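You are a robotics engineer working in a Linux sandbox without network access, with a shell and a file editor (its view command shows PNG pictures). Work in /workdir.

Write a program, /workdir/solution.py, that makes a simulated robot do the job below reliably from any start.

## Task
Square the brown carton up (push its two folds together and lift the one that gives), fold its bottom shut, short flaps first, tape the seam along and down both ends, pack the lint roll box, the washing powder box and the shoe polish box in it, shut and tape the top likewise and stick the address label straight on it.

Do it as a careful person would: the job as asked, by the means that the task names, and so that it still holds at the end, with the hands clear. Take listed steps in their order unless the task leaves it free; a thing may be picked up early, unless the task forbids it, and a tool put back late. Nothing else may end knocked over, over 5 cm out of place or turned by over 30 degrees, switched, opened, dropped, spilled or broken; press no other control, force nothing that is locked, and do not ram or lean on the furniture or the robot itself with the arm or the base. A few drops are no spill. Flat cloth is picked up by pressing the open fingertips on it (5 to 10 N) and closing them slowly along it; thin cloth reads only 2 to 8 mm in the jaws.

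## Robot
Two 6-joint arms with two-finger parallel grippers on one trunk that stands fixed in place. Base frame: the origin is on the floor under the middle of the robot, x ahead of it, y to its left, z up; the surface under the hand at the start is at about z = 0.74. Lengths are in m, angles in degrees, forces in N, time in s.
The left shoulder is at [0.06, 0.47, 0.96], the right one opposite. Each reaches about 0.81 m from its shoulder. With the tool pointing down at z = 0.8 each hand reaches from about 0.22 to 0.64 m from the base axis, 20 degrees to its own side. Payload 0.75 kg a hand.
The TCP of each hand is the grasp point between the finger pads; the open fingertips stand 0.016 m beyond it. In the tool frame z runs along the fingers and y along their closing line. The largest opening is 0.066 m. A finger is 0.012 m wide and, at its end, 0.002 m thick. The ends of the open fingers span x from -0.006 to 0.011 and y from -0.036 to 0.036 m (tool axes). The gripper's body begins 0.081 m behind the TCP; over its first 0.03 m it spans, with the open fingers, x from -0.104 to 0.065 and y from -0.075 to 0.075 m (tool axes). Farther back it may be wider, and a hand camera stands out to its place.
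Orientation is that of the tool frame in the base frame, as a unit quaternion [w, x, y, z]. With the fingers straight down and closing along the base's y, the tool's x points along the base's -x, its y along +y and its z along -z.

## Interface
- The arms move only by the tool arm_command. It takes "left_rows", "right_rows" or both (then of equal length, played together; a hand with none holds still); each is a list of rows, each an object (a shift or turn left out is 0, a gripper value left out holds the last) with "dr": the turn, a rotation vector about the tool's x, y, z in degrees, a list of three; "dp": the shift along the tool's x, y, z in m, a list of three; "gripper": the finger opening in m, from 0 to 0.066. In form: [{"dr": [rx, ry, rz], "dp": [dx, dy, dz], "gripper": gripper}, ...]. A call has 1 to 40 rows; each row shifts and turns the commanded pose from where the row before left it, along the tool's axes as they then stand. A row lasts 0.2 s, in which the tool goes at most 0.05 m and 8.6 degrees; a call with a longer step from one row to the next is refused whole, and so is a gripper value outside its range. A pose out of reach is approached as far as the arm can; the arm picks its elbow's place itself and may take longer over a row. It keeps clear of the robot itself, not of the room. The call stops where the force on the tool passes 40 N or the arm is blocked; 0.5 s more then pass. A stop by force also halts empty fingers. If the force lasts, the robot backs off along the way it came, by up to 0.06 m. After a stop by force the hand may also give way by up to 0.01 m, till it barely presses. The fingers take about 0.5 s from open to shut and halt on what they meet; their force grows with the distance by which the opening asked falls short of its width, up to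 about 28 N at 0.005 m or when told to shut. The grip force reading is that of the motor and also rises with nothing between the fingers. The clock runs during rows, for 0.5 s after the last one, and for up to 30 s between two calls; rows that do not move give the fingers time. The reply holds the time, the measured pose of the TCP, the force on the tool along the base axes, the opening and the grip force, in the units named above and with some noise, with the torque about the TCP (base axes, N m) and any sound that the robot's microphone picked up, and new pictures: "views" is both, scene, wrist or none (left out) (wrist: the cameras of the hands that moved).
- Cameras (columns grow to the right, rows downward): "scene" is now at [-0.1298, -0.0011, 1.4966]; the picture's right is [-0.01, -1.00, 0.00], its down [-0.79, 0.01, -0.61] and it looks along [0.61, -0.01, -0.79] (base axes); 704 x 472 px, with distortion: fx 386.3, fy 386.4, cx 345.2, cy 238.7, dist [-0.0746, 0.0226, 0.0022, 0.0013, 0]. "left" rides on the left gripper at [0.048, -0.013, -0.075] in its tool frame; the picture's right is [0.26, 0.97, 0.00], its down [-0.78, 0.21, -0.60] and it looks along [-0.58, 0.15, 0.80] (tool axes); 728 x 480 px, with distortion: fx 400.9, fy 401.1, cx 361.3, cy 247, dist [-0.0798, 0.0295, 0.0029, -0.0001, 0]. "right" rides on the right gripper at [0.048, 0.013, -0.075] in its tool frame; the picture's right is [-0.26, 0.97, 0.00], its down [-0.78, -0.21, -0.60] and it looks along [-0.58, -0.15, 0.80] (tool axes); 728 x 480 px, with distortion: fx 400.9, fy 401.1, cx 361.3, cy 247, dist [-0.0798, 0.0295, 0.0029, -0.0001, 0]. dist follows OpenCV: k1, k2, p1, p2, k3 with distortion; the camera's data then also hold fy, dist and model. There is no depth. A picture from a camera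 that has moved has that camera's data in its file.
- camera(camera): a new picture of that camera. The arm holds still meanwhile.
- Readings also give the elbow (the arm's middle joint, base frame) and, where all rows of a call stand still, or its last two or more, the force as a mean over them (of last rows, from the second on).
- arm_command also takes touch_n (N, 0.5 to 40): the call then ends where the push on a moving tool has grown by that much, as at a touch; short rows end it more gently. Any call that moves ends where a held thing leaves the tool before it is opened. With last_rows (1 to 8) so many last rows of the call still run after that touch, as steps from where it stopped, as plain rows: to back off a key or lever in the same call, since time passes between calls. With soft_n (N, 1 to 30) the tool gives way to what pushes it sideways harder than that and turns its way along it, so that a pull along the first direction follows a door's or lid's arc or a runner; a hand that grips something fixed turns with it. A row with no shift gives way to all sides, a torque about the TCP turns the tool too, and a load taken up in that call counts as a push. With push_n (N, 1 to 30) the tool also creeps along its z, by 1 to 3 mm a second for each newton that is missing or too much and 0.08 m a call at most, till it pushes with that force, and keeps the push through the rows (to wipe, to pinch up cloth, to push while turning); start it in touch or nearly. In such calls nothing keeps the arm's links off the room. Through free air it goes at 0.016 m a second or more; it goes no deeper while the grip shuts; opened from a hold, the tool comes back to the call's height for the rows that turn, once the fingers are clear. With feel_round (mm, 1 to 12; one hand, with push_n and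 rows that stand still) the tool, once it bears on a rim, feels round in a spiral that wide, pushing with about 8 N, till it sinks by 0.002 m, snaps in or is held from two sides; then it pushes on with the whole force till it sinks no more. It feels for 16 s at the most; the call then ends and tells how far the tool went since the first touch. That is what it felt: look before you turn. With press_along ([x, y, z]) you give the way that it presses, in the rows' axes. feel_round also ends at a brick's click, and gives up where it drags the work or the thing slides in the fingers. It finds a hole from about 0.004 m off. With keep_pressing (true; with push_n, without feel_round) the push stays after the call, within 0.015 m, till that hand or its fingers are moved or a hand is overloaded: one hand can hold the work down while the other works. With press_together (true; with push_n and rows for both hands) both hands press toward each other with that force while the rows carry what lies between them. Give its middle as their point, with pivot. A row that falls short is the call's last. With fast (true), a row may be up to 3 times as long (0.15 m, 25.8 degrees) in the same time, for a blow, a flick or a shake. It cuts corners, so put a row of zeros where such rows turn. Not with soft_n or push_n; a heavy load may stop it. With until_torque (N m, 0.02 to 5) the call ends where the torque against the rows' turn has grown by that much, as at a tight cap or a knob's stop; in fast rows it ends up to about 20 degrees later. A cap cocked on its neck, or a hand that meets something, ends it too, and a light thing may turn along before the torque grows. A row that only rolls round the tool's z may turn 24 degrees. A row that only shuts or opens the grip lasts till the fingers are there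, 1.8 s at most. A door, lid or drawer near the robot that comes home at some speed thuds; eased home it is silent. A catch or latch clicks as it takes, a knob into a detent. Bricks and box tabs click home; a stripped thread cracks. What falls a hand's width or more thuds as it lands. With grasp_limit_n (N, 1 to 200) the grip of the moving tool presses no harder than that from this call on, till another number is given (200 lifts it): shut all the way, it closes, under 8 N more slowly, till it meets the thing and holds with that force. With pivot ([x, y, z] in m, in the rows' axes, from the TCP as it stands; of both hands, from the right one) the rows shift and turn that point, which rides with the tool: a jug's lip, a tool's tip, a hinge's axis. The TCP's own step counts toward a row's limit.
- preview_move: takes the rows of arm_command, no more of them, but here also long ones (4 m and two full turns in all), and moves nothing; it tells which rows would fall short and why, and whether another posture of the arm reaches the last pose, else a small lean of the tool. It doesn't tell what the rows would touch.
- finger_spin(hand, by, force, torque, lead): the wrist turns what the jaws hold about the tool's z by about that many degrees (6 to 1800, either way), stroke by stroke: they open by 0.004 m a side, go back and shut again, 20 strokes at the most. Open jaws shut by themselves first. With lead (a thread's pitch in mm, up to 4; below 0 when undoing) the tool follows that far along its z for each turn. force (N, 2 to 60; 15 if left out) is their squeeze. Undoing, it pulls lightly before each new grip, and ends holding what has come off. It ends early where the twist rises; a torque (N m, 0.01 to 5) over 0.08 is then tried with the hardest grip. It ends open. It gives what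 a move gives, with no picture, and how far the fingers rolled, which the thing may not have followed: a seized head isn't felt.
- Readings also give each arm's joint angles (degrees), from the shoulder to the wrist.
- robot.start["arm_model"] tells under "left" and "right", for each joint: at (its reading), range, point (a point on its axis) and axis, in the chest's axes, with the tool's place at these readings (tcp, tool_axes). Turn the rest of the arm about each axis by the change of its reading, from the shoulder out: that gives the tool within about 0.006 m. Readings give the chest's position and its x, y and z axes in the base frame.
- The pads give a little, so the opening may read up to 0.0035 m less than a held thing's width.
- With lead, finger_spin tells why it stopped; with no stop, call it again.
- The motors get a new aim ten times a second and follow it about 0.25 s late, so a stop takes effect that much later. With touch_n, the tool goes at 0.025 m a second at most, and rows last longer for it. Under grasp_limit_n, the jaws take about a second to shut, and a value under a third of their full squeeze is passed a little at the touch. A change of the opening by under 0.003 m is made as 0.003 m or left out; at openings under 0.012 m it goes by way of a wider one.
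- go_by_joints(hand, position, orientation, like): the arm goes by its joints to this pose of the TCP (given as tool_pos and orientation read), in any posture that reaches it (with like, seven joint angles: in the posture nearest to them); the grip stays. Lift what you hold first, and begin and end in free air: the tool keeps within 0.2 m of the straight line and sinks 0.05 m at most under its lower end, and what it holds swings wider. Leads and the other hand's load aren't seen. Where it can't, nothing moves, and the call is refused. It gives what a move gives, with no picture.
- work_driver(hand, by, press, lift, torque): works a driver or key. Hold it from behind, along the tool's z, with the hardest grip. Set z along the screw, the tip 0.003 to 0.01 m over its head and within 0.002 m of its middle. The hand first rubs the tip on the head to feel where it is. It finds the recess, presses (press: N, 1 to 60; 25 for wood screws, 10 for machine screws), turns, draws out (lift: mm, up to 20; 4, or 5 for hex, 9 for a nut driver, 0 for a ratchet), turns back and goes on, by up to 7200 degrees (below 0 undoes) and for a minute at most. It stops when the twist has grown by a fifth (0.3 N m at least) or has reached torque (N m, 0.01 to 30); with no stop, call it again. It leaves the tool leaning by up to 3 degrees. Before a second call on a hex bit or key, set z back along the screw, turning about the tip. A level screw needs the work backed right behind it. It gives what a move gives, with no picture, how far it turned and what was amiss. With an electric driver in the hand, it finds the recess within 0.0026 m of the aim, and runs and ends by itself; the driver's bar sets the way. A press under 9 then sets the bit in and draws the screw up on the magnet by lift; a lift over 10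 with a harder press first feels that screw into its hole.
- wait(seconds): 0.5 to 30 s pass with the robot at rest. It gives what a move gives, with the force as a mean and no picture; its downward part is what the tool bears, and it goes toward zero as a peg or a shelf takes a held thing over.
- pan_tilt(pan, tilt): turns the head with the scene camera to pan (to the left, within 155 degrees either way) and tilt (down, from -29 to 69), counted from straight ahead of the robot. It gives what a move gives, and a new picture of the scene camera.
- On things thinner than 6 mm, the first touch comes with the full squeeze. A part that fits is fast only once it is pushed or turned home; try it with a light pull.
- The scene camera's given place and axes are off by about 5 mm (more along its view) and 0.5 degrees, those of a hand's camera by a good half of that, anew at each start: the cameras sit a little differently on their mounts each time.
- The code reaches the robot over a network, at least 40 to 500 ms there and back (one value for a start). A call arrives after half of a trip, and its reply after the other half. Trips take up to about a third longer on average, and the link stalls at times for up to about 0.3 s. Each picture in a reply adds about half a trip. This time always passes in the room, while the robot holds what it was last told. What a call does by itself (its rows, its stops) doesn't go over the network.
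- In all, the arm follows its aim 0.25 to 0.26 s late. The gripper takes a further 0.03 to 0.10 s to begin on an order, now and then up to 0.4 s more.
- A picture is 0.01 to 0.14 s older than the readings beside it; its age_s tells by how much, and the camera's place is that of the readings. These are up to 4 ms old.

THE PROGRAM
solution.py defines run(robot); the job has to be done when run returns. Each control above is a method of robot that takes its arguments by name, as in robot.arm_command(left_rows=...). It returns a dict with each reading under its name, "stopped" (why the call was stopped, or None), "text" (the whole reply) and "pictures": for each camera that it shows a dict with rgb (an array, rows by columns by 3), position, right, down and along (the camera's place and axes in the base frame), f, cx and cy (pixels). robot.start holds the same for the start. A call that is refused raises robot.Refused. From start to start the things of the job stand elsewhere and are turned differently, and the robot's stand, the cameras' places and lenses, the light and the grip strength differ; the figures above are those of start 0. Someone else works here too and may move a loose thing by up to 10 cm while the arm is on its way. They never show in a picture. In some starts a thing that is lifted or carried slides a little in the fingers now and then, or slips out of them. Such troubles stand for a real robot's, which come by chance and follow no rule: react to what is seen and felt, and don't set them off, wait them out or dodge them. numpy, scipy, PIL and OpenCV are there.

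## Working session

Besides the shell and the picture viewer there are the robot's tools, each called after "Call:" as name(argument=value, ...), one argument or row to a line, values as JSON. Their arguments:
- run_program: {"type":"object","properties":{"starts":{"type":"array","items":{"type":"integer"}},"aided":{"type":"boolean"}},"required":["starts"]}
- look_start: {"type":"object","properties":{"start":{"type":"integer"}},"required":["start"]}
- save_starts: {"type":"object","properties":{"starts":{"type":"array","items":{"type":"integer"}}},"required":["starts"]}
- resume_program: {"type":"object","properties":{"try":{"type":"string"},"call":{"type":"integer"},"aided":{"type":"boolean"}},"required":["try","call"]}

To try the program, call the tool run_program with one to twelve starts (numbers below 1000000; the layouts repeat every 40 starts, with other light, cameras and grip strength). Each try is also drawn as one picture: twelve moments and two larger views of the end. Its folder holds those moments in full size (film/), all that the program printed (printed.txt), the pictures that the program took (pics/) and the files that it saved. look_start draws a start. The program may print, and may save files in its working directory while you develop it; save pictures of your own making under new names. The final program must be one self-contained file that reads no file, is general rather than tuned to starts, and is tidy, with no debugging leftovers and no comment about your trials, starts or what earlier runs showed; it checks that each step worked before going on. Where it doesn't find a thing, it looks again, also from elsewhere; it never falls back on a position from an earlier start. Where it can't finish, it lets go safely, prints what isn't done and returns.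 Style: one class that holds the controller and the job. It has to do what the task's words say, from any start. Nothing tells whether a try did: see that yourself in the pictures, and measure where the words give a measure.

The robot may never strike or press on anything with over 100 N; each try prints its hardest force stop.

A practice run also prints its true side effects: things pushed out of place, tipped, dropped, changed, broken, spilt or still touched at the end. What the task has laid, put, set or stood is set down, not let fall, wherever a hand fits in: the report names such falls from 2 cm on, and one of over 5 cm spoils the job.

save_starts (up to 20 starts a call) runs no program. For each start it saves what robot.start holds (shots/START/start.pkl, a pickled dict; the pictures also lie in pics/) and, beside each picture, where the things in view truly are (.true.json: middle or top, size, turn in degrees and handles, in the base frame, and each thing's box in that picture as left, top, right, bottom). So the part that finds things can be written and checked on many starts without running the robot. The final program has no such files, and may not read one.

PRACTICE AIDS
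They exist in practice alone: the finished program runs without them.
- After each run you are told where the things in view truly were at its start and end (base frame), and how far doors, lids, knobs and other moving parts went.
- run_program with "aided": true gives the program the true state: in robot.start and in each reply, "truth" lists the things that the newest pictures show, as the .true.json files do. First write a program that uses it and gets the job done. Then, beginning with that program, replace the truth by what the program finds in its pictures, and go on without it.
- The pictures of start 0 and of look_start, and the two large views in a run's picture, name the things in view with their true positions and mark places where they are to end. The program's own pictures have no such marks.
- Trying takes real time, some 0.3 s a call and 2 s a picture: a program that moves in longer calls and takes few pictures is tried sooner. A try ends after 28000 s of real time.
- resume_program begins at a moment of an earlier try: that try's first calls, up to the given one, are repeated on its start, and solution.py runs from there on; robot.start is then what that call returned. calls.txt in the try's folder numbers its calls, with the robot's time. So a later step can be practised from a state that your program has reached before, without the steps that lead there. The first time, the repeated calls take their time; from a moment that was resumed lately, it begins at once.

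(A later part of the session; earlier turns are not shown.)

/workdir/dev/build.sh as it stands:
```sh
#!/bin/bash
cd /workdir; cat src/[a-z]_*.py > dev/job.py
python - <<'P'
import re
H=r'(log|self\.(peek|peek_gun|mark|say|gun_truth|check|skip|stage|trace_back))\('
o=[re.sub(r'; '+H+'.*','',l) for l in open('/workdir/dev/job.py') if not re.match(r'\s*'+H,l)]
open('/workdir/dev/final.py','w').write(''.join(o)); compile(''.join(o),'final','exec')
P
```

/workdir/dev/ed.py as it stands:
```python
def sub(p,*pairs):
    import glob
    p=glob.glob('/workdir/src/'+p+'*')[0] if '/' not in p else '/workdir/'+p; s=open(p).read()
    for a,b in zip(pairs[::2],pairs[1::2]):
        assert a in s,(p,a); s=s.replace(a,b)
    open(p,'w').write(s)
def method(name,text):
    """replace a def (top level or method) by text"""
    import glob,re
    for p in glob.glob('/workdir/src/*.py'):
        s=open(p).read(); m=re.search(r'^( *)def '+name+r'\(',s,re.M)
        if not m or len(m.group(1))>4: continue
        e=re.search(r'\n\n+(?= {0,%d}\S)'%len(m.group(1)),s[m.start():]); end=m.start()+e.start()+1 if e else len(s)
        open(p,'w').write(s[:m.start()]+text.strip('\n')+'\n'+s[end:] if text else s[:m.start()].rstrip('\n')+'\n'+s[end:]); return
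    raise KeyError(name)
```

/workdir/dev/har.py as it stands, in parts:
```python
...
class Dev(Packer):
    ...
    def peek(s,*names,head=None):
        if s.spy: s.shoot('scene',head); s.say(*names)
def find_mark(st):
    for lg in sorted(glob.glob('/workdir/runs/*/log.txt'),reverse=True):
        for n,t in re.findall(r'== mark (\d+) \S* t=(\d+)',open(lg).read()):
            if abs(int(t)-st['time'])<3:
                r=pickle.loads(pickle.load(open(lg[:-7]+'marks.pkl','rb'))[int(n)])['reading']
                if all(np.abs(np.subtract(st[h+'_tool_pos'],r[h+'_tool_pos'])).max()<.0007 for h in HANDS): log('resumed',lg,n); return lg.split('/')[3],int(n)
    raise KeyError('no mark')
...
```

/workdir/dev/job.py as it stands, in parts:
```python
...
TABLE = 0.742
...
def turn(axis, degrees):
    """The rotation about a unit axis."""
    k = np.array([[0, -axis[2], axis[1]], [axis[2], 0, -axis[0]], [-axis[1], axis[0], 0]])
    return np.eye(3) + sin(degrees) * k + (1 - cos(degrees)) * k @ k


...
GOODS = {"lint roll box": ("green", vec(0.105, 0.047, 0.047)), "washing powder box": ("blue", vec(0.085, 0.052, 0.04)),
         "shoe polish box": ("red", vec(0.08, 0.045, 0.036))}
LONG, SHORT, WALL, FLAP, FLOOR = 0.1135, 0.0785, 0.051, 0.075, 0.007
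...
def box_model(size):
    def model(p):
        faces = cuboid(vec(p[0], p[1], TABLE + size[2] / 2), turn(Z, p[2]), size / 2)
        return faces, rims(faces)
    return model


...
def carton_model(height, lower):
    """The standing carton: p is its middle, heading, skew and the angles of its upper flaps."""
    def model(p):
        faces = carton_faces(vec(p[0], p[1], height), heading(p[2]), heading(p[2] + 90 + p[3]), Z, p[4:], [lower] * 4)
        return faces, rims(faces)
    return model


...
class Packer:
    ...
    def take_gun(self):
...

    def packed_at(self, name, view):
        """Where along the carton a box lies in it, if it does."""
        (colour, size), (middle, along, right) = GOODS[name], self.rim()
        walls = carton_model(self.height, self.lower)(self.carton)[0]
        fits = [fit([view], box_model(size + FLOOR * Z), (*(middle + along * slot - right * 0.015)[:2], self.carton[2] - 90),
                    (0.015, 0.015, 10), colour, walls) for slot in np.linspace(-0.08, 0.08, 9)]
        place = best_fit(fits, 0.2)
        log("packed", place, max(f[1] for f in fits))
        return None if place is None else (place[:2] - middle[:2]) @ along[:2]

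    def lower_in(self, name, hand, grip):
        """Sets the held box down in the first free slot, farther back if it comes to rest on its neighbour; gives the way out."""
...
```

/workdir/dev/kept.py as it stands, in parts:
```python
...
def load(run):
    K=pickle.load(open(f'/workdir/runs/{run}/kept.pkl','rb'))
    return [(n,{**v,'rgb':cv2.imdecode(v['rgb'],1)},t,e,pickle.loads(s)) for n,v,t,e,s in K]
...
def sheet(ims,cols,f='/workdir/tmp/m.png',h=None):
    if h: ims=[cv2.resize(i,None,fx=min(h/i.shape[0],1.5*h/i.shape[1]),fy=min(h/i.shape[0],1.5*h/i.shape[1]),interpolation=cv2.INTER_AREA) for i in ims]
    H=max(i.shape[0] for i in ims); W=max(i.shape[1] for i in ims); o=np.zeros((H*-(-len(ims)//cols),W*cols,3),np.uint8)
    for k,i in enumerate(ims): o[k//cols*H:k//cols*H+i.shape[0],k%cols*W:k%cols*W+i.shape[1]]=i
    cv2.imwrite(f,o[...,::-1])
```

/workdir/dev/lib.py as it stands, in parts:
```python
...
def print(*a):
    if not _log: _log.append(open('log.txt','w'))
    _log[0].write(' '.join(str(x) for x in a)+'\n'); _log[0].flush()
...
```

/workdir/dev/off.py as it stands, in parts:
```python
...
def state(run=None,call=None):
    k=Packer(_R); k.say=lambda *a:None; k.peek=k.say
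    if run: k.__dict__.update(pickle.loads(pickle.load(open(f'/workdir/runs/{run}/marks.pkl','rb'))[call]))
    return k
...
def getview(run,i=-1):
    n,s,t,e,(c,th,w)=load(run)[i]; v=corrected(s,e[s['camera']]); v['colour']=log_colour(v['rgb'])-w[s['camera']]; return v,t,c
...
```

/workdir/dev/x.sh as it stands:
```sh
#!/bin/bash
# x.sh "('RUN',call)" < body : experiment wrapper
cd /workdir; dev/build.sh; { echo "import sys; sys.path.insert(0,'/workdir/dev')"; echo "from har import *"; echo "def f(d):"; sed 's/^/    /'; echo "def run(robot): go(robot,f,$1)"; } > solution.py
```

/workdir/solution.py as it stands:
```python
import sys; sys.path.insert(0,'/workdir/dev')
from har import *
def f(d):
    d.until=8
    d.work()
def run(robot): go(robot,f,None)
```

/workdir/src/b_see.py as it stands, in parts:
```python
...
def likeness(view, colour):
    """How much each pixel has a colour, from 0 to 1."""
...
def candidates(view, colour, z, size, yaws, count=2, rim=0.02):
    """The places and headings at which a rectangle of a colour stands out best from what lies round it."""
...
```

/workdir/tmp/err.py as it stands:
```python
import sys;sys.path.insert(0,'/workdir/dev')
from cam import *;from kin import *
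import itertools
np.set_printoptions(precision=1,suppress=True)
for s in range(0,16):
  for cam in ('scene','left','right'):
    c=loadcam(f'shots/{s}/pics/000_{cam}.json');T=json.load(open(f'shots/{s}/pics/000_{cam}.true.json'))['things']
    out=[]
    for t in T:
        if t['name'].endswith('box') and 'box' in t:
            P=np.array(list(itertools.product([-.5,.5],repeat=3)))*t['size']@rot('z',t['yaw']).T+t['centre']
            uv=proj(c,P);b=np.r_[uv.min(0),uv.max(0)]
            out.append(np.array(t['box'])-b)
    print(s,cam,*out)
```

```bash
cd /workdir && grep -v -E "^stayed|^carton" runs/149_start48/log.txt | sed -E 's/ (KB|fB|lB|rB|lw)=-?[0-9]+//g' | cut -c1-190 | awk '!/ T / || /box|press/ || NR>70' | tail -70
```

```text
slid shoe polish box [  0.661  -0.26  119.763] [  0.593  -0.241 119.763]
#580 T box:[0.651, -0.251, 0.758] y29 t0 carton:[0.411, 0.008, 0.792] y-90 t90 fT=-43 lT=-2
refine shoe polish box [  0.607  -0.256 117.654] [ 0.013 -0.014 -2.109] 0.07557160266798826
== mark 585 pack t=1052
refine shoe polish box [  0.65   -0.258 117.188] [-0.001 -0.001 -3.576] 0.29856906781034165
slid shoe polish box [  0.651  -0.257 120.765] [  0.59   -0.222 120.765]
#601 T box:[0.594, -0.209, 0.758] y29 t0 carton:[0.411, 0.008, 0.792] y-90 t90 fT=-43 lT=-2
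refine shoe polish box [  0.591  -0.213 117.865] [ 0.001  0.009 -2.9  ] 0.2819787451519581
== mark 606 pack t=1079
refine shoe polish box [  0.594  -0.211 118.569] [0.002 0.002 0.704] 0.5986542098691219
== mark 619 held t=1097
#630 T box:[0.354, -0.02, 0.765] y90 t2 carton:[0.412, 0.009, 0.792] y-90 t90 fT=-43 lT=-2
above [ 0.002 -0.003 -0.002]
#634 T box:[0.354, -0.015, 0.765] y91 t8 carton:[0.412, 0.016, 0.792] y-90 t90 fT=-43 lT=-2
packed [ 0.356 -0.016 -0.755] 0.395770334766684
#649 T box:[0.356, 0.004, 0.762] y91 t0 box:[0.358, 0.101, 0.771] y-89 t0 box:[0.361, 0.052, 0.767] y91 t0 carton:[0.414, 0.015, 0.792] y-90 t90 fT=-44 lT=-2
#651 T box:[0.356, 0.001, 0.762] y90 t0 carton:[0.414, 0.015, 0.792] y-90 t90 fT=-44 lT=-2
packed [ 0.359 -0.041 -0.017] 0.3076479617694847
#670 T box:[0.361, 0.003, 0.762] y92 t0 box:[0.361, 0.1, 0.771] y-88 t0 box:[0.364, 0.051, 0.767] y92 t0 carton:[0.418, 0.015, 0.792] y-89 t90 fT=-44 lT=-2
#672 T box:[0.361, 0.002, 0.762] y92 t0 carton:[0.418, 0.015, 0.792] y-89 t90 fT=-44 lT=-2
packed [ 0.363 -0.003  4.813] 0.2679434725272854
filled -0.034299301077209805 -0.013799301077209806
== mark 680 pack t=1200
#687 T carton:[0.418, 0.015, 0.792] y-89 t90 fT=-44 lT=-2
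pinch 0.0023
#697 T carton:[0.416, 0.011, 0.792] y-90 t90 fT=9 lT=-2
#700 T carton:[0.416, 0.011, 0.792] y-90 t90 fT=8 lT=-2
#702 T carton:[0.417, 0.012, 0.792] y-90 t90 fT=-7 lT=-2
#709 T carton:[0.417, 0.012, 0.792] y-90 t90 fT=-7 lT=-2
== mark 709 STAGE7 t=1250
#716 T carton:[0.417, 0.012, 0.792] y-90 t90 fT=-7 lT=-2
pinch 0.0023
pinch 0.0031
#722 T carton:[0.442, -0.08, 0.793] y-44 t90 fT=-7 lT=-15
== mark 724 carried t=1279
#729 T carton:[0.442, -0.08, 0.792] y-44 t90 fT=-7 lT=-3
#732 T carton:[0.442, -0.08, 0.792] y-44 t90 fT=-7 lT=18
#734 T carton:[0.442, -0.08, 0.792] y-44 t90 fT=-7 lT=59
#736 T carton:[0.442, -0.08, 0.792] y-44 t90 fT=-7 lT=28
#737 T carton:[0.442, -0.08, 0.792] y-44 t90 fT=-7 lT=28
press [ 0.696  0.358 -0.172]
#741 T carton:[0.442, -0.08, 0.792] y-44 t90 fT=-7 lT=92
#749 T carton:[0.442, -0.08, 0.792] y-44 t90 fT=-7 lT=92
#753 T carton:[0.442, -0.08, 0.792] y-44 t90 fT=-7 lT=92 rT=17
#755 T carton:[0.441, -0.08, 0.792] y-44 t90 fT=-7 lT=92 rT=87
#757 T carton:[0.441, -0.08, 0.792] y-44 t90 fT=-7 lT=92 rT=44
#763 T carton:[0.441, -0.08, 0.792] y-44 t90 fT=-7 lT=93 rT=44
press [-2.012  9.06  12.415]
#770 T carton:[0.441, -0.08, 0.792] y-44 t90 fT=-7 lT=93 rT=125
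#772 T carton:[0.446, -0.086, 0.792] y-44 t90 fT=-7 lT=93 rT=172
#775 T carton:[0.446, -0.086, 0.792] y-44 t90 fT=-7 lT=93 rT=95
== mark 775 far t=1368
REFUSED go_by_joints it found no way there; nothing moved
#783 T carton:[0.446, -0.086, 0.792] y-44 t90 fT=-7 lT=94 rT=95
#787 T KT=26 carton:[0.446, -0.086, 0.792] y-44 t90 fT=-7 lT=93 rT=95
#789 T KT=83 carton:[0.446, -0.086, 0.792] y-44 t90 fT=-7 lT=94 rT=95
#791 T KT=42 carton:[0.446, -0.086, 0.792] y-44 t90 fT=-7 lT=94 rT=95
#792 T KT=42 carton:[0.446, -0.086, 0.792] y-44 t90 fT=-7 lT=94 rT=95
press [-0.696 -0.604 -2.876]
#795 T KT=89 carton:[0.446, -0.086, 0.792] y-44 t90 fT=-7 lT=94 rT=95
== mark 796 right t=1402
#802 T KT=89 carton:[0.446, -0.086, 0.792] y-44 t90 fT=-7 lT=90 rT=95
#806 T KT=89 carton:[0.446, -0.086, 0.792] y-44 t90 fT=23 lT=90 rT=95
#808 T KT=89 carton:[0.446, -0.086, 0.792] y-44 t90 fT=81 lT=90 rT=95
#810 T KT=90 carton:[0.446, -0.086, 0.792] y-44 t90 fT=38 lT=90 rT=95
#817 T KT=90 carton:[0.446, -0.086, 0.792] y-44 t90 fT=38 lT=90 rT=95
press [ 1.544 -0.051 -4.224]
#821 T KT=90 carton:[0.446, -0.086, 0.792] y-44 t90 fT=90 lT=90 rT=95
#823 T KT=90 carton:[0.446, -0.086, 0.792] y-44 t90 fT=90 lT=90 rT=95
== mark 824 STAGE8 t=1445
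```

```bash
cd /workdir && cat > dev/p.sh <<'E'
#!/bin/bash
# packing log
cd /workdir; sed -n '/STAGE6\|^resumed/,/STAGE7/p' runs/$1/log.txt | grep -E "box|^packed|^above|^filled|Stopped|stopped" | sed -E 's/ (KB|fB|lB|rB|lw|fT|lT|rT|KT)=-?[0-9]+//g; s/ t90//' | cut -c1-170
E
chmod +x dev/p.sh; dev/p.sh 149_start48 | head -26; cat src/b_see.py | sed -n '/^def fit(/,/^def fit_card/p'; cat dev/off.py dev/crop.py
```

```text
refine lint roll box [  0.629   0.277 -46.577] [ 0.004 -0.002  0.151] 0.7782047973705107
#460 T box:[0.352, 0.04, 0.774] y-89 t10 carton:[0.41, 0.005, 0.792] y-90
above [ 0.001 -0.004 -0.002]
#464 T box:[0.352, 0.044, 0.771] y-89 t0 carton:[0.41, 0.005, 0.792] y-90
packed [0.353 0.04  0.713] 0.3193720192115434
#484 T box:[0.355, 0.088, 0.771] y-89 t0 box:[0.623, -0.125, 0.76] y132 t0 box:[0.661, -0.253, 0.758] y29 t0 carton:[0.411, 0.002, 0.792] y-90
#486 T box:[0.354, 0.087, 0.771] y-89 t0 carton:[0.411, 0.001, 0.792] y-90
packed [0.357 0.081 0.082] 0.5286493783650333
filled 0.06338287826531648 0.08488287826531649
refine washing powder box [ 0.621 -0.132 41.644] [-0.004 -0.003  2.625] 0.588399112433604
carried washing powder box [ 0.56  -0.14  58.397]
#511 T box:[0.564, -0.127, 0.76] y149 t0 carton:[0.411, 0.001, 0.792] y-90
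refine washing powder box [ 0.562 -0.135 58.535] [0.002 0.005 0.138] 0.5804168775169372
refine washing powder box [ 0.564 -0.135 58.472] [ 0.001  0.    -0.063] 0.5836628021150784
#535 T box:[0.356, 0.026, 0.768] y90 t2 carton:[0.411, 0.004, 0.792] y-90
above [ 0.     0.001 -0.002]
#539 T box:[0.355, 0.028, 0.766] y91 t5 carton:[0.411, 0.011, 0.792] y-90
packed [ 0.355  0.025 -0.939] 0.5224836942693383
#555 T box:[0.355, 0.094, 0.771] y-89 t0 box:[0.357, 0.045, 0.767] y91 t0 box:[0.661, -0.253, 0.758] y29 t0 carton:[0.411, 0.008, 0.792] y-90
#557 T box:[0.357, 0.044, 0.767] y91 t0 carton:[0.411, 0.008, 0.792] y-90
packed [ 0.36  0.04 -0.08] 0.25455329222964657
filled 0.011382878265316483 0.03609123878060308
refine shoe polish box [  0.66   -0.26  118.431] [-0.001 -0.001 -1.331] 0.34670880280467187
slid shoe polish box [  0.661  -0.26  119.763] [  0.593  -0.241 119.763]
#580 T box:[0.651, -0.251, 0.758] y29 t0 carton:[0.411, 0.008, 0.792] y-90
refine shoe polish box [  0.607  -0.256 117.654] [ 0.013 -0.014 -2.109] 0.07557160266798826
def fit(views, model, guess, spread, colour, screens=(), scales=(1, 0.5, 0.2, 0.08)):
    """The parameters at which a model's edges lie best on those in the pictures, and how well they do (0 to 1).

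    The model gives the faces and the edges of the thing; screens are faces that may hide it."""
    guess, spread, random = np.array(guess, float), np.array(spread, float), np.random.default_rng(0)
    best, maps, quality = guess, [likeness(view, colour) for view in views], 0.0
    counts = np.ceil(np.linalg.norm(np.diff(model(guess)[1], axis=1)[:, 0], axis=1) / 0.008).astype(int)
    edge = np.repeat(np.arange(len(counts)), counts)
    share = np.concatenate([(np.arange(n) + 0.5) / n for n in counts])[:, None]

    def points(edges):
        return edges[edge, 0] * (1 - share) + edges[edge, 1] * share

    for scale in scales:
        faces, edges = model(best)
        here, moved = points(edges), [points(model(best + 0.01 * s)[1]) for s in np.diag(spread)]
        profiles, slopes, offsets = [], [], np.arange(-40, 40.1, 0.5)
        for view, like in zip(views, maps):
            pixels = project(view, here)
            tangent = project(view, here + 0.01 * (edges[edge, 1] - edges[edge, 0])) - pixels
            tangent /= np.linalg.norm(tangent, axis=1, keepdims=True) + 1e-9
            seen = in_sight(view, here, list(faces) + list(screens))
            if not seen.any():
                continue
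            pixels, tangent = pixels[seen], tangent[seen]
            normal = tangent[:, ::-1] * (1, -1)
            line = pixels[:, None] + offsets[:, None] * normal[:, None]
            shade = sum(sample(view["colour"], line + k * tangent[:, None]) for k in (-1.2, 0, 1.2)) * vec(0.6, 0.6, 0.33)
            jump = np.linalg.norm(np.roll(shade, -2, 1) - np.roll(shade, 2, 1), axis=2)
            mask, has = outline(view, faces), sample(like, line)
            side = sample(mask, pixels + 3 * normal) - sample(mask, pixels - 3 * normal)
            border = sum(np.roll(has, -k, 1) - np.roll(has, k, 1) for k in (1, 2, 4, 6)) / 4
            profiles.append(0.6 * jump / (jump + 0.15) + 0.6 * side[:, None] * border)
            slopes.append(np.stack([((project(view, m[seen]) - pixels) * normal).sum(1) * 100 for m in moved], 1))
        if not profiles:
            return best, 0.0
        profiles, slopes = np.concatenate(profiles).astype(np.float32), np.concatenate(slopes)
        profiles -= np.median(profiles[:, 50:-50], axis=1, keepdims=True)
        profiles[:, :8] = profiles[:, -8:] = 0
        blur = np.clip(0.25 * scale * np.median(np.linalg.norm(slopes, axis=1)), 0.4, 4)
        smooth = cv2.GaussianBlur(profiles, (0, 1), 2 * blur)

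        def scores(changes):
            where = np.clip(80 + 2 * changes @ slopes.T, 0, 159.9)
            low, rows = where.astype(int), np.arange(len(slopes))
            value = smooth[rows, low] + (smooth[rows, low + 1] - smooth[rows, low]) * (where - low)
            return value.mean(1) - 0.001 * (((best - guess) / spread + changes)**2).sum(1)

        change = np.zeros(len(guess))
        for reach in (1, 0.5):
            tries = np.r_[[change], change + random.uniform(-1, 1, (700, len(guess))) * scale * reach]
            change = tries[scores(tries).argmax()]
        for reach, axis in itertools.product((1, 0.3, 0.1), np.eye(len(guess))):
            tries = change + np.linspace(-1, 1, 21)[:, None] * axis * scale * reach
            change = tries[scores(tries).argmax()]
        best, quality = best + change * spread, scores(change[None])[0] * min(1, len(slopes) / (0.25 * len(edge)))
    return best, quality


def from_above(view, colour, z):
    """A grid over the table at height z, 4 mm fine, and how much it has a colour: -0.5 to 0.5, or 0 where hidden."""
    grid = np.stack(np.meshgrid(np.arange(0.08, 0.8, 0.004), np.arange(-0.68, 0.48, 0.004), [z], indexing="ij"), -1)[:, :, 0]
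    seen = in_sight(view, grid.reshape(-1, 3)).reshape(grid.shape[:2])
    return grid, (sample(cv2.blur(likeness(view, colour), (2, 2)), project(view, grid)) - 0.5) * seen


def candidates(view, colour, z, size, yaws, count=2, rim=0.02):
    """The places and headings at which a rectangle of a colour stands out best from what lies round it."""
    grid, like = from_above(view, colour, z)
    reach = int((np.hypot(*size[:2]) / 2 + rim) / 0.004) + 2
    cells = np.moveaxis(np.mgrid[-reach:reach + 1, -reach:reach + 1], 0, -1) * 0.004
    scores = []
    for yaw in yaws:
        out = (np.abs(cells @ turn(Z, yaw)[:2, :2]) - np.array(size[:2]) / 2).max(-1)
        inside, ring = out < 0, (out > 0.002) & (out < rim)
        scores.append(cv2.filter2D(like, -1, inside / inside.sum() - 0.7 * ring / ring.sum(), borderType=cv2.BORDER_CONSTANT))
    scores, found = np.array(scores), []
    while len(found) < count and scores.max() > 0.3:
        k, i, j = np.unravel_index(scores.argmax(), scores.shape)
        found.append(vec(*grid[i, j, :2], yaws[k]))
        scores[:, np.linalg.norm(grid - grid[i, j], axis=-1) < 0.7 * size[1]] = 0
    return found


def fit_card(view, model, guess, spread, search=False):
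from kept import *
job.log=print
class _R: start=pickle.load(open('/workdir/shots/0/start.pkl','rb'))
def state(run=None,call=None):
    k=Packer(_R); k.say=lambda *a:None; k.peek=k.say
    if run: k.__dict__.update(pickle.loads(pickle.load(open(f'/workdir/runs/{run}/marks.pkl','rb'))[call]))
    return k
def why(h,W):
    for q in inverse(h,W[0]):
        o=[]
        for w in W:
            q=nearest(h,w,q,.008)
            if q is None: o.append('far'); break
            o.append(' '.join(f'{x:.0f}' for x in q)+('!' if margin(q)<2 else ''))
        print(' | '.join(o))
def best(k,h,W,**o):
    P=k.trace(h,W)
    if not P: return None
    p=max(P,key=lambda p:k.ease(h,p)); return round(float(k.ease(h,p)),2),round(float(k.room(h,p,**o).min()*1000))
def getview(run,i=-1):
    n,s,t,e,(c,th,w)=load(run)[i]; v=corrected(s,e[s['camera']]); v['colour']=log_colour(v['rgb'])-w[s['camera']]; return v,t,c
def facegap(k,h,w,opening,flaps=None,skip=10):
    c=k.carton.copy()
    if flaps is not None: c[4:]=flaps
    S=placed(np.r_[hand_spheres(opening),k.held[h]][skip:],w); g=[]
    for f in carton_model(k.height,k.lower)(c)[0]:
        u,v=f[1]-f[0],f[2]-f[1]; g.append(gap_to(S,(f.mean(0),np.c_[unit(u),unit(v),unit(np.cross(u,v))],vec(np.linalg.norm(u)/2,np.linalg.norm(v)/2,.001))))
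    return round(min(g)*1000)
def brief(s,h): return f"{h[0]} {s.point(h)} e{((s.aim[h][0]-s.pose(h)[0])*1000).round().astype(int)} F{np.round(s.reading[h+'_force']).astype(int)} M{np.round(s.reading[h+'_moment'],1)} w{s.width(h):.3f} q{s.joints(h).round().astype(int)} dq{(s.aim_joints[h]-s.joints(h)).round(1)}"
from off import *
import glob
run=sys.argv[1]; run=glob.glob(f'/workdir/runs/{run}*')[0].split('/')[-1]; K=load(run); z=float(sys.argv[3]) if len(sys.argv)>3 else 2
I=eval(sys.argv[2]) if sys.argv[2]!='all' else range(len(K)); ims=[]; r=int(sys.argv[5]) if len(sys.argv)>5 else 75
for i in I:
    n,v,t,e,s=K[i] if abs(i)<len(K) and sys.argv[2][0]!='(' else min(K,key=lambda k:abs(k[0]-i))
    if v['camera']!='scene': ims.append(cv2.resize(v['rgb'],None,fx=2*r*z/480,fy=2*r*z/480,interpolation=cv2.INTER_AREA)); continue
    c=s[0] if s[0] is not None else (.38,-.08); u=np.clip(project(v,vec(c[0],c[1],.85)).astype(int),r,(704-r,472-r))
    im=cv2.resize(v['rgb'][u[1]-r:u[1]+r,u[0]-r:u[0]+r],None,fx=z,fy=z,interpolation=cv2.INTER_CUBIC); cv2.putText(im,str(n),(3,14),0,.5,(0,255,255)); ims.append(im)
sheet(ims,int(sys.argv[4]) if len(sys.argv)>4 else 5)
```

```bash
cd /workdir/dev && python crop.py 149 "(464,486,539,557,634,651,672,655)" 1.6 3 75
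```

```text
(no output)
```

View /workdir/tmp/m.png

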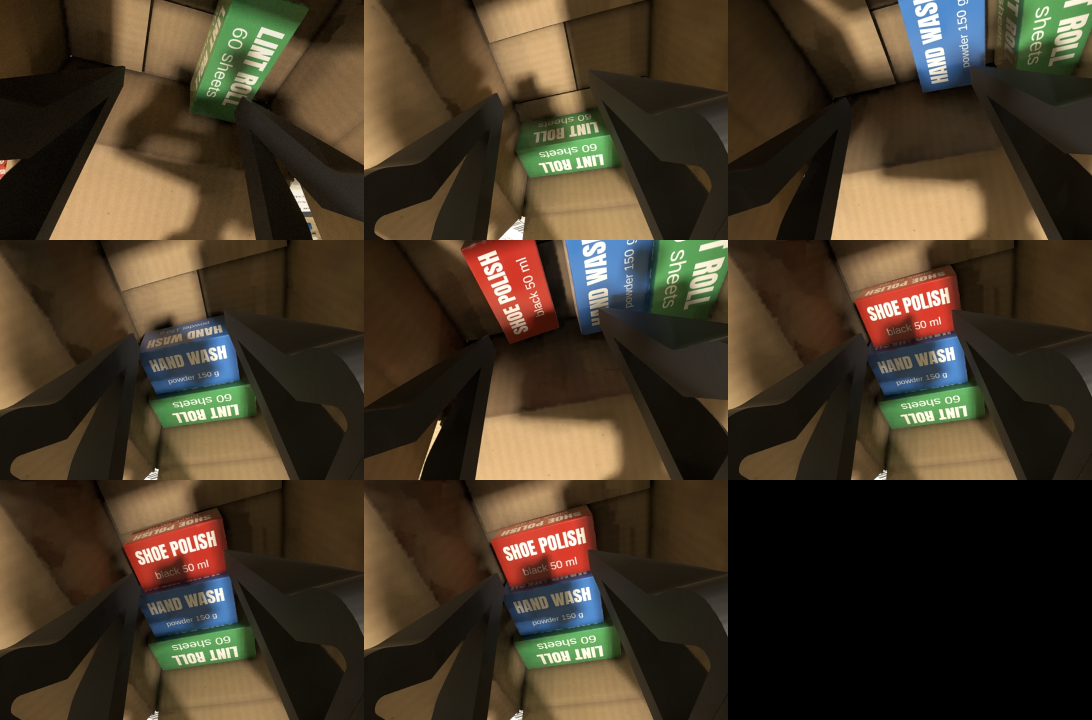

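```bash
cd /workdir && sed -n '1,/^def fit(/p' src/b_see.py; sed -n '/^def fit_card/,$p' src/b_see.py; cat dev/kept.py; cat > dev/f1.py <<'E'
from off import *
run='149_start48'; K=load(run); k=state(run,680); ims=[]
for c,name in ((464,0),(486,0),(539,1),(557,1),(634,2),(651,2),(672,2)):
    name=list(GOODS)[name]; i=[x[0] for x in K].index(c); v,t,k.carton=getview(run,i); colour,size=GOODS[name]
    print(c,t[name]['centre'],candidates(v,colour,TABLE+FLOOR+size[2]*.7,size+.006,np.arange(-20,21,10),2))
    ims.append(cv2.resize(np.dstack([likeness(v,colour)*255]*3).astype(np.uint8),None,fx=.35,fy=.35))
sheet(ims,4)
E
cd dev; python f1.py
```

```text
def log_colour(rgb):
    """Log ratios of red to green and green to blue, and the log brightness."""
    level = np.log(cv2.GaussianBlur(rgb.astype(np.float32), (0, 0), 0.6) + 6)
    return np.stack([level[..., 0] - level[..., 1], level[..., 1] - level[..., 2], level.mean(-1)], -1)


def sample(image, pixels):
    flat = np.asarray(pixels, np.float32).reshape(len(pixels), -1, 2)
    values = cv2.remap(image, flat[..., 0], flat[..., 1], cv2.INTER_LINEAR, borderMode=cv2.BORDER_REPLICATE)
    return values.reshape(pixels.shape[:-1] + image.shape[2:])


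def in_sight(view, points, faces=()):
    """Which points lie in the picture with neither an arm nor one of the faces before them."""
    pixels, rays = project(view, points), points - view["place"]
    seen = (pixels > 3).all(1) & (pixels < np.array(view["rgb"].shape[1::-1]) - 4).all(1)
    length = np.linalg.norm(rays, axis=1)
    rays = rays / length[:, None]
    spheres = np.concatenate(view["arms"])
    spheres = spheres[np.linalg.norm(spheres[:, :3] - view["place"], axis=1) > spheres[:, 3] + 0.012]
    centres = spheres[:, :3] - view["place"]
    along = rays @ centres.T
    seen &= ~(((centres**2).sum(1) - along**2 < spheres[:, 3]**2) & (along > 0) & (along < length[:, None])).any(1)
    for face in [PLATFORM, *faces]:
        normal = np.cross(face[1] - face[0], face[2] - face[1])
        reach = ((face[0] - view["place"]) @ normal) / (rays @ normal + 1e-15)
        hits = view["place"] + rays * reach[:, None]
        inward = np.cross(normal, np.roll(face, -1, 0) - face)
        seen &= ~((hits @ inward.T > (inward * face).sum(1)).all(1) & (reach > 0) & (reach < length - 0.004))
    return seen


def wood_colour(views):
    """The table's colour in one camera's pictures, against which all other colours are judged."""
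    points = np.random.default_rng(0).random((3000, 3)) * (0.45, 0.9, 0) + (0.24, -0.5, TABLE)
    colours = np.concatenate([sample(log_colour(v["rgb"]), project(v, points))[in_sight(v, points)] for v in views])
    return np.median(colours[colours[:, 2] > np.percentile(colours[:, 2], 55)], 0)


def likeness(view, colour):
    """How much each pixel has a colour, from 0 to 1."""
    a, b, light = np.moveaxis(view["colour"], -1, 0)
    ramps = {"card": lambda: ((a + 0.045 * light - 0.022) / 0.035, (0.3 - a + b) / 0.1),
             "green": lambda: ((-a - 0.14) / 0.12, (b + 0.2) / 0.1),
             "blue": lambda: ((-a - b - 0.5) / 0.15, (-b - 0.25) / 0.1),
             "red": lambda: ((a - 0.2) / 0.15, (a - b - 0.25) / 0.15),
             "gun": lambda: ((a - 0.17) / 0.1, (a + b - 0.3) / 0.15),
             "white": lambda: ((-a - b - 0.12) / 0.1, (light + 0.6) / 0.25, (a + 0.3) / 0.1, (b + 0.42) / 0.1),
             "dark": lambda: ((-light - 0.5) / 0.25, (-a - b - 0.15) / 0.12)}[colour]()
    return np.clip(np.min(ramps, 0), 0, 1).astype(np.float32)


def outline(view, faces):
    mask = np.zeros(view["rgb"].shape[:2], np.uint8)
    for face in faces:
        ring = np.linspace(face, np.roll(face, -1, 0), 3, endpoint=False, axis=1).reshape(-1, 3)
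        cv2.fillPoly(mask, [np.round(project(view, ring) * 16).astype(np.int32)], 1, shift=4)
    return mask.astype(np.float32)


def coverage(view, faces, colour):
    """The share of a thing's outside that shows its colour, as far as that is in sight."""
    faces = np.array(faces)
    centres, normals = faces.mean(1), np.cross(faces[:, 1] - faces[:, 0], faces[:, 2] - faces[:, 1])
    facing = ((centres - centres.mean(0)) * normals).sum(1) * ((view["place"] - centres) * normals).sum(1) > 0
    points = np.concatenate([(k * faces + (1 - k) * centres[:, None])[facing].reshape(-1, 3) for k in (0.3, 0.8)])
    seen = in_sight(view, points)
    shades = {"colour": sample(view["colour"], project(view, points))}
    return likeness(shades, colour)[seen].sum() / max(seen.sum(), 0.4 * len(seen))


def rims(faces):
    return np.concatenate([np.stack([face, np.roll(face, -1, 0)], 1) for face in faces])


def fit(views, model, guess, spread, colour, screens=(), scales=(1, 0.5, 0.2, 0.08)):
def fit_card(view, model, guess, spread, search=False):
    """Fits a model of the carton; a search goes on round the guess where it fits badly."""
    def tried(start):
        place, quality = fit([view], model, start, spread, "card")
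        return place, quality * coverage(view, model(place)[0], "card")

    fits = [tried(guess)]
    if search and fits[0][1] < 0.22:
        shifts = itertools.product(np.linspace(-0.12, 0.12, 9), np.linspace(-0.12, 0.12, 9), range(-45, 46, 15))
        starts = [np.r_[guess[:3] + shift, guess[3:]] for shift in shifts]
        fits += map(tried, sorted(starts, key=lambda start: -coverage(view, model(start)[0], "card"))[:25])
    return max(fits, key=lambda found: found[1])


def best_fit(fits, least):
    place, quality = max(fits, key=lambda found: found[1], default=(None, 0))
    return place if quality > least else None


def quad(centre, u, v):
    return np.array([centre - u - v, centre + u - v, centre + u + v, centre - u + v])


def cuboid(centre, axes, half):
    h = axes.T * np.array(half)[:, None]
    return [quad(centre + s * h[k], h[k - 1], h[k - 2]) for k in range(3) for s in (-1, 1)]


def disc(centre, axes, radius, count=16):
    return centre + radius * np.array([heading(a) for a in np.arange(count) * 360 / count]) @ axes.T
import sys,pickle; sys.path.insert(0,'/workdir/dev')
from job import *
import job
np.set_printoptions(precision=3,suppress=True,linewidth=200)
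def load(run):
    K=pickle.load(open(f'/workdir/runs/{run}/kept.pkl','rb'))
    return [(n,{**v,'rgb':cv2.imdecode(v['rgb'],1)},t,e,pickle.loads(s)) for n,v,t,e,s in K]
def topview(v,z,c=(.45,0),ext=(.3,.55),res=.001):
    P=np.stack(np.meshgrid(c[0]-np.arange(-ext[0],ext[0],res),c[1]-np.arange(-ext[1],ext[1],res),[z],indexing='ij'),-1)[:,:,0]
    u=project(v,P).astype(np.float32); return cv2.remap(v['rgb'],u[...,0],u[...,1],cv2.INTER_CUBIC)
import json
from err import pnp
def startview(n,true=True):
    s=pickle.load(open(f'/workdir/shots/{n}/start.pkl','rb')); p=s['pictures']['scene']; T=json.load(open(f'/workdir/shots/{n}/pics/000_scene.true.json'))['things']
    v={**p,'camera':'scene','place':np.array(p['position']),'axes':frame(np.array(p['along']),x=np.array(p['right']))}
    if true:
        r=pnp({k:x for k,x in p.items() if k!='rgb'},[t for t in T if t['name'].endswith(('box','label','block'))],704,472)
        if r: v['axes']=from_vector(r[0][:3])@v['axes']; v['place']=v['place']+r[0][3:]/1000
    class R: start=s
    k=Packer(R); v['arms']=[k.spheres(h,k.joints(h)) for h in HANDS]
    return v,{t['name']:t for t in T}
def draw(v,edges,col=(0,255,255),crop=True,zoom=2,faces=(),pad=25):
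    u=project(v,edges); H,W=v['rgb'].shape[:2]
    x0,y0=np.maximum(u.min((0,1))-pad,0).astype(int); x1,y1=np.minimum(u.max((0,1))+pad,(W,H)).astype(int)
    im=cv2.resize(v['rgb'][y0:y1,x0:x1],None,fx=zoom,fy=zoom,interpolation=cv2.INTER_CUBIC)
    P=np.concatenate([np.linspace(a,b,int(np.linalg.norm(a-b)/.005)+1) for a,b in edges]); P=P[in_sight(v,P,faces)]
    for p in (project(v,P)-(x0,y0)+.5)*zoom-.5: cv2.circle(im,tuple(np.round(p).astype(int).tolist()),1 if zoom>2.5 else 0,col,-1)
    return im
def sheet(ims,cols,f='/workdir/tmp/m.png',h=None):
    if h: ims=[cv2.resize(i,None,fx=min(h/i.shape[0],1.5*h/i.shape[1]),fy=min(h/i.shape[0],1.5*h/i.shape[1]),interpolation=cv2.INTER_AREA) for i in ims]
    H=max(i.shape[0] for i in ims); W=max(i.shape[1] for i in ims); o=np.zeros((H*-(-len(ims)//cols),W*cols,3),np.uint8)
    for k,i in enumerate(ims): o[k//cols*H:k//cols*H+i.shape[0],k%cols*W:k%cols*W+i.shape[1]]=i
    cv2.imwrite(f,o[...,::-1])
464 [0.352, 0.044, 0.771] [array([0.364, 0.044, 0.   ]), array([0.324, 0.044, 0.   ])]
486 [0.354, 0.087, 0.771] [array([0.364, 0.096, 0.   ])]
539 [0.355, 0.028, 0.766] [array([0.36 , 0.028, 0.   ])]
557 [0.357, 0.044, 0.767] [array([ 0.368,  0.048, 10.   ])]
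634 [0.354, -0.015, 0.765] [array([ 0.36 , -0.016,  0.   ])]
651 [0.356, 0.001, 0.762] [array([0.36 , 0.004, 0.   ])]
672 [0.361, 0.002, 0.762] [array([0.364, 0.004, 0.   ])]
```

```bash
cd /workdir && python - <<'E'
import sys; sys.path.insert(0,'dev')
from ed import *
method('packed_at','''    def packed_at(self, name, view):
        """Where along the carton a box lies in it, if it does."""
        (colour, size), (middle, along, _) = GOODS[name], self.rim()
        walls = carton_model(self.height, self.lower)(self.carton)[0]
        for guess in candidates(view, colour, TABLE + FLOOR + 0.7 * size[2], size + 0.006, self.carton[2] + np.arange(0, 180, 15)):
            place = fit([view], box_model(size + FLOOR * Z), guess, (0.006, 0.006, 6), colour, walls)[0]; log("packed", guess, place)
            s, t, _ = (place - middle) @ turn(Z, self.carton[2])
            if abs(s) < LONG and abs(t) < SHORT:
                return s
        return None
''')
sub('j_','(colour, size), (middle, along, _) = GOODS[name], self.rim()\n        walls = carton_model(self.height, self.lower)(self.carton)[0]','(colour, size), walls = GOODS[name], carton_model(self.height, self.lower)(self.carton)[0]','(place - middle) @ turn','(place - self.carton[:3]) @ turn')
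E
dev/x.sh None <<'E'
d.verbose=1
d.take_gun(); d.peek('red tape gun',head=(-30,50))
E
```

```text
(no output)
```

Call:
resume_program(
  try="142_start45",
  call=635,
  aided=true,
)

```text
start 45: the program crashed; ended at 1161 s after 0 calls; force stops 0; side effects: post carton back top is still touched; post carton front top is still touched; picture: runs/150_start45/film.png
truly, at the start (base frame, m): brown carton middle [0.329, -0.128, 0.742], turned -88.0 degrees; lint roll box middle [0.387, 0.1, 0.763], turned -33.0 degrees; brown carton inside top [0.285, -0.13, 0.818], turned -88.0 degrees; washing powder box middle [0.516, -0.082, 0.76], turned -53.0 degrees; shoe polish box middle [0.556, -0.263, 0.758], turned 29.0 degrees; address label middle [0.54, 0.126, 0.815], turned -67.0 degrees; brown carton left wall middle [0.328, -0.093, 0.748], turned to 2.0 degrees (shut 90.0, open 0.0); brown carton left top flap middle [0.413, -0.09, 0.748], turned to 0.0 degrees (shut 90.0, open 0.0); brown carton back wall middle [0.335, -0.278, 0.751], turned to 178.0 degrees (shut 90.0, open 0.0); brown carton back top flap middle [0.424, -0.274, 0.751], turned to 0.0 degrees (shut 90.0, open 0.0); brown carton left bottom flap middle [0.243, -0.097, 0.748], turned to 0.0 degrees (shut 90.0, open 0.0); brown carton back bottom flap middle [0.247, -0.282, 0.751], turned to 0.0 degrees (shut 90.0, open 0.0); brown carton front top flap middle [0.418, -0.124, 0.742], turned to 0.0 degrees (shut 90.0, open 0.0); label feeder middle [0.564, 0.136, 0.777], turned -67.0 degrees; brown carton front bottom flap middle [0.24, -0.132, 0.742], turned to 0.0 degrees (shut 90.0, open 0.0); red tape gun middle [0.37, -0.519, 0.769], turned -1.0 degrees
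truly, at the end (base frame, m): brown carton middle [0.445, -0.089, 0.792], turned -46.0 degrees; lint roll box middle [0.342, -0.069, 0.771], turned -46.0 degrees; brown carton inside top [0.389, -0.142, 0.748], turned -46.0 degrees; washing powder box middle [0.381, -0.107, 0.767], turned -51.0 degrees; shoe polish box middle [0.415, -0.144, 0.764], turned -51.0 degrees; address label middle [0.54, 0.126, 0.815], turned -67.0 degrees; brown carton left top flap middle [0.339, -0.09, 0.839], turned to 90.0 degrees (shut 90.0, open 0.0); brown carton front top flap middle [0.417, -0.116, 0.843], turned to 90.3 degrees (shut 90.0, open 0.0); brown carton back top flap middle [0.362, -0.17, 0.843], turned to 90.3 degrees (shut 90.0, open 0.0); brown carton left wall middle [0.312, -0.062, 0.792], turned to 89.3 degrees (shut 90.0, open 0.0); brown carton right top flap middle [0.44, -0.197, 0.835], turned to 95.6 degrees (shut 90.0, open 0.0); brown carton back wall middle [0.335, -0.197, 0.792], turned to 90.7 degrees (shut 90.0, open 0.0); brown carton right wall middle [0.467, -0.224, 0.792], turned to 89.3 degrees (shut 90.0, open 0.0); label feeder middle [0.564, 0.136, 0.777], turned -67.0 degrees; red tape gun middle [0.357, -0.52, 0.769], turned 1.0 degrees; leaflet middle [0.746, -0.177, 0.873], turned -91.0 degrees
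truly, parts that move: brown carton left wall turns from 90 (shut) to 0 (open) degrees: 2 at the start, 2 to 131.6 on the way, 89.3 at the end; brown carton left top flap turns from 90 (shut) to 0 (open) degrees: 0 at the start, -11.8 to 101.9 on the way, 90 at the end; brown carton back wall turns from 90 (shut) to 0 (open) degrees: 178 at the start, 48.4 to 178 on the way, 90.7 at the end; brown carton back top flap turns from 90 (shut) to 0 (open) degrees: 0 at the start, -1.6 to 90.6 on the way, 90.3 at the end; brown carton left bottom flap turns from 90 (shut) to 0 (open) degrees: 0 at the start, -11.8 to 105.5 on the way, 89.7 at the end; brown carton back bottom flap turns from 90 (shut) to 0 (open) degrees: 0 at the start, -18.5 to 90.3 on the way, 90 at the end; brown carton front top flap turns from 90 (shut) to 0 (open) degrees: 0 at the start, -87.4 to 90.3 on the way, 90.3 at the end; brown carton front bottom flap turns from 90 (shut) to 0 (open) degrees: 0 at the start, -0.6 to 91 on the way, 90 at the end
Traceback (most recent call last):
  File "solution.py", line 6, in run
    def run(robot): go(robot,f,None)
                    ~~^^^^^^^^^^^^^^
  File "/workdir/dev/har.py", line 78, in go
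    if resume is None and robot.start['time']>5: resume=find_mark(robot.start)
                                                        ~~~~~~~~~^^^^^^^^^^^^^
  File "/workdir/dev/har.py", line 76, in find_mark
    raise KeyError('no mark')
KeyError: 'no mark'
```

```bash
cd /workdir && cut -c1-220 runs/150_start45/log.txt | tail -30
```

```text
cut: runs/150_start45/log.txt: No such file or directory
```

```bash
cd /workdir && grep "mark 635" runs/142_start45/log.txt; sed -n 635,636p runs/142_start45/calls.txt; python - <<'E'
import sys; sys.path.insert(0,'dev')
from ed import *
sub('dev/har.py',"abs(int(t)-st['time'])<3","abs(int(t)-st['time'])<15",".max()<.0007",".max()<.002")
E
```

```text
== mark 635 STAGE8 t=1161
635 1160.9 s arm_command
636 1162.7 s arm_command
```

Call:
resume_program(
  try="142_start45",
  call=635,
  aided=true,
)

```text
start 45: the program ran to its end; ended at 1195 s after 22 calls; force stops 0; side effects: post carton back top is still touched; post carton front top is still touched; post gun is still touched; picture: runs/151_start45/film.png
truly, at the start (base frame, m): brown carton middle [0.329, -0.128, 0.742], turned -88.0 degrees; lint roll box middle [0.387, 0.1, 0.763], turned -33.0 degrees; brown carton inside top [0.285, -0.13, 0.818], turned -88.0 degrees; washing powder box middle [0.516, -0.082, 0.76], turned -53.0 degrees; shoe polish box middle [0.556, -0.263, 0.758], turned 29.0 degrees; address label middle [0.54, 0.126, 0.815], turned -67.0 degrees; brown carton left wall middle [0.328, -0.093, 0.748], turned to 2.0 degrees (shut 90.0, open 0.0); brown carton left top flap middle [0.413, -0.09, 0.748], turned to 0.0 degrees (shut 90.0, open 0.0); brown carton back wall middle [0.335, -0.278, 0.751],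 turned to 178.0 degrees (shut 90.0, open 0.0); brown carton back top flap middle [0.424, -0.274, 0.751], turned to 0.0 degrees (shut 90.0, open 0.0); brown carton left bottom flap middle [0.243, -0.097, 0.748], turned to 0.0 degrees (shut 90.0, open 0.0); brown carton back bottom flap middle [0.247, -0.282, 0.751], turned to 0.0 degrees (shut 90.0, open 0.0); brown carton front top flap middle [0.418, -0.124, 0.742], turned to 0.0 degrees (shut 90.0, open 0.0); label feeder middle [0.564, 0.136, 0.777], turned -67.0 degrees; brown carton front bottom flap middle [0.24, -0.132, 0.742], turned to 0.0 degrees (shut 90.0, open 0.0); red tape gun middle [0.37, -0.519, 0.769], turned -1.0 degrees
truly, at the end (base frame, m): brown carton middle [0.445, -0.089, 0.792], turned -46.0 degrees; address label middle [0.54, 0.126, 0.815], turned -67.0 degrees; brown carton left top flap middle [0.339, -0.09, 0.839], turned to 90.0 degrees (shut 90.0, open 0.0); brown carton front top flap middle [0.417, -0.116, 0.843], turned to 90.3 degrees (shut 90.0, open 0.0); brown carton back top flap middle [0.362, -0.17, 0.843], turned to 90.3 degrees (shut 90.0, open 0.0); brown carton left wall middle [0.312, -0.062, 0.792], turned to 89.3 degrees (shut 90.0, open 0.0); red tape gun middle [0.428, -0.493, 1.048], turned -135.0 degrees; brown carton back wall middle [0.335, -0.197, 0.792], turned to 90.7 degrees (shut 90.0, open 0.0); brown carton right top flap middle [0.44, -0.197, 0.835], turned to 95.6 degrees (shut 90.0, open 0.0); brown carton right wall middle [0.467, -0.224, 0.792], turned to 89.3 degrees (shut 90.0, open 0.0); label feeder middle [0.564, 0.136, 0.777], turned -67.0 degrees; leaflet middle [0.746, -0.177, 0.873], turned -91.0 degrees
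truly, parts that move: brown carton left wall turns from 90 (shut) to 0 (open) degrees: 2 at the start, 2 to 89.3 on the way, 89.3 at the end; brown carton left top flap turns from 90 (shut) to 0 (open) degrees: 0 at the start, 0 to 90 on the way, 90 at the end; brown carton back wall turns from 90 (shut) to 0 (open) degrees: 178 at the start, 90.7 to 178 on the way, 90.7 at the end; brown carton back top flap turns from 90 (shut) to 0 (open) degrees: 0 at the start, 0 to 90.3 on the way, 90.3 at the end; brown carton left bottom flap turns from 90 (shut) to 0 (open) degrees: 0 at the start, 0 to 0 on the way, 0 at the end; brown carton back bottom flap turns from 90 (shut) to 0 (open) degrees: 0 at the start, 0 to 0 on the way, 0 at the end; brown carton front top flap turns from 90 (shut) to 0 (open) degrees: 0 at the start, 0 to 90.3 on the way, 90.3 at the end; brown carton front bottom flap turns from 90 (shut) to 0 (open) degrees: 0 at the start, 0 to 0 on the way, 0 at the end
```

```bash
cd /workdir && cut -c1-220 runs/151_start45/log.txt | tail -30
```

```text
resumed /workdir/runs/142_start45/log.txt 635
least swing 28
#636 r [ 0.387 -0.214  0.922] e[1 3 0] F[ 2  1 -1] w0.055 q[  28    1  119 -147  -40  117]
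refine gun [ 0.362 -0.523  1.079] [-0.013 -0.     2.533] 0.45497170337265336
#643 r [ 0.293 -0.542  0.793] e[ 1 -1  0] F[1 0 2] w0.055 q[-14  12 132  -5  51 168]
#644 r [ 0.292 -0.541  0.753] e[ 2 -1  0] F[ 1 -1  2] w0.055 q[-14  19 133  -6  43 169]
#645 r [ 0.291 -0.541  0.75 ] e[ 3 -1  3] F[-3  1  1] w0.055 q[-14  19 133  -6  43 169]
#646 r [ 0.292 -0.542  0.751] e[ 2 -1  2] F[-1  1 -2] w0.055 q[-14  19 133  -6  43 170]
#647 r [ 0.293 -0.542  0.751] e[2 0 2] F[-2  0 -2] w0.055 q[-14  19 133  -6  43 170]
#648 r [ 0.294 -0.542  0.751] e[1 0 2] F[ 0  0 -2] w0.055 q[-14  19 133  -6  43 170]
#649 r [ 0.294 -0.542  0.752] e[0 0 1] F[-1  0 -1] w0.022 q[-14  19 133  -6  43 170]
pinch 0.0219
#650 T gun sw 105.3 play -1.5 grip [ 0.004 -0.     0.001] roller s,t,z [-0.381  0.215 -0.076] lean -41 C [ 0.39  -0.142] -46.0 90 w0.0219 N14 F0.6,-0.6 e [0 0 1]
#651 r [ 0.406 -0.542  0.924] e[ -3   1 -11] F[-1  1 -6] w0.022 q[-13  -4 120   3  53 163]
#652 r [ 0.407 -0.541  0.924] e[ -4   1 -11] F[-1  0 -5] w0.022 q[-13  -4 120   3  53 164]
#653 T gun sw 33.6 play -0.1 grip [-0.006 -0.002 -0.007] roller s,t,z [-0.427  0.173 -0.048] lean -29 C [ 0.39  -0.142] -46.0 90 w0.0219 N20 F0.3,-5.4 e [ -4   1 -11]
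#654 r [ 0.362 -0.543  1.04 ] e[ 1  2 -8] F[ 2  0 -7] w0.022 q[-16 -18 110   3  76 162]
#655 r [ 0.447 -0.452  1.095] e[-91 -91 -63] F[-5  1 -8] w0.022 q[  3   6  73   0 100 -41]
#657 T KB=90 KT=90 carton:[0.445, -0.089, 0.792] y-46 t90 fB=90 fT=90 gun:[0.428, -0.493, 1.048] y-135 t56 lB=90 lT=90 lw=89 rB=90 rT=96
```

```bash
cd /workdir/dev && cat > f1.py <<'E'
from off import *
ims=[]
for run,c in (('125_start0',797),('132_start7',434),('135_start44',477),('142_start45',656)):
    K=load(run); i=[x[0] for x in K].index(c); n,v,t,e,s=K[i]; g=t['red tape gun']; print(run,g['centre'],g['yaw'],g.get('tilt'),g['handles'])
    ims.append(cv2.resize(v['rgb'][130:380,400:704],None,fx=1.8,fy=1.8,interpolation=cv2.INTER_CUBIC))
sheet(ims,2)
E
python f1.py
```

```text
125_start0 [0.575, -0.453, 0.767] -33.0 176 [[0.507, -0.387, 0.761]]
132_start7 [0.361, -0.437, 0.769] -85.0 0 [[0.336, -0.346, 0.769]]
135_start44 [0.659, -0.529, 0.769] 127.0 0 [[0.729, -0.594, 0.769]]
142_start45 [0.357, -0.52, 0.769] 1.0 0 [[0.264, -0.539, 0.769]]
```

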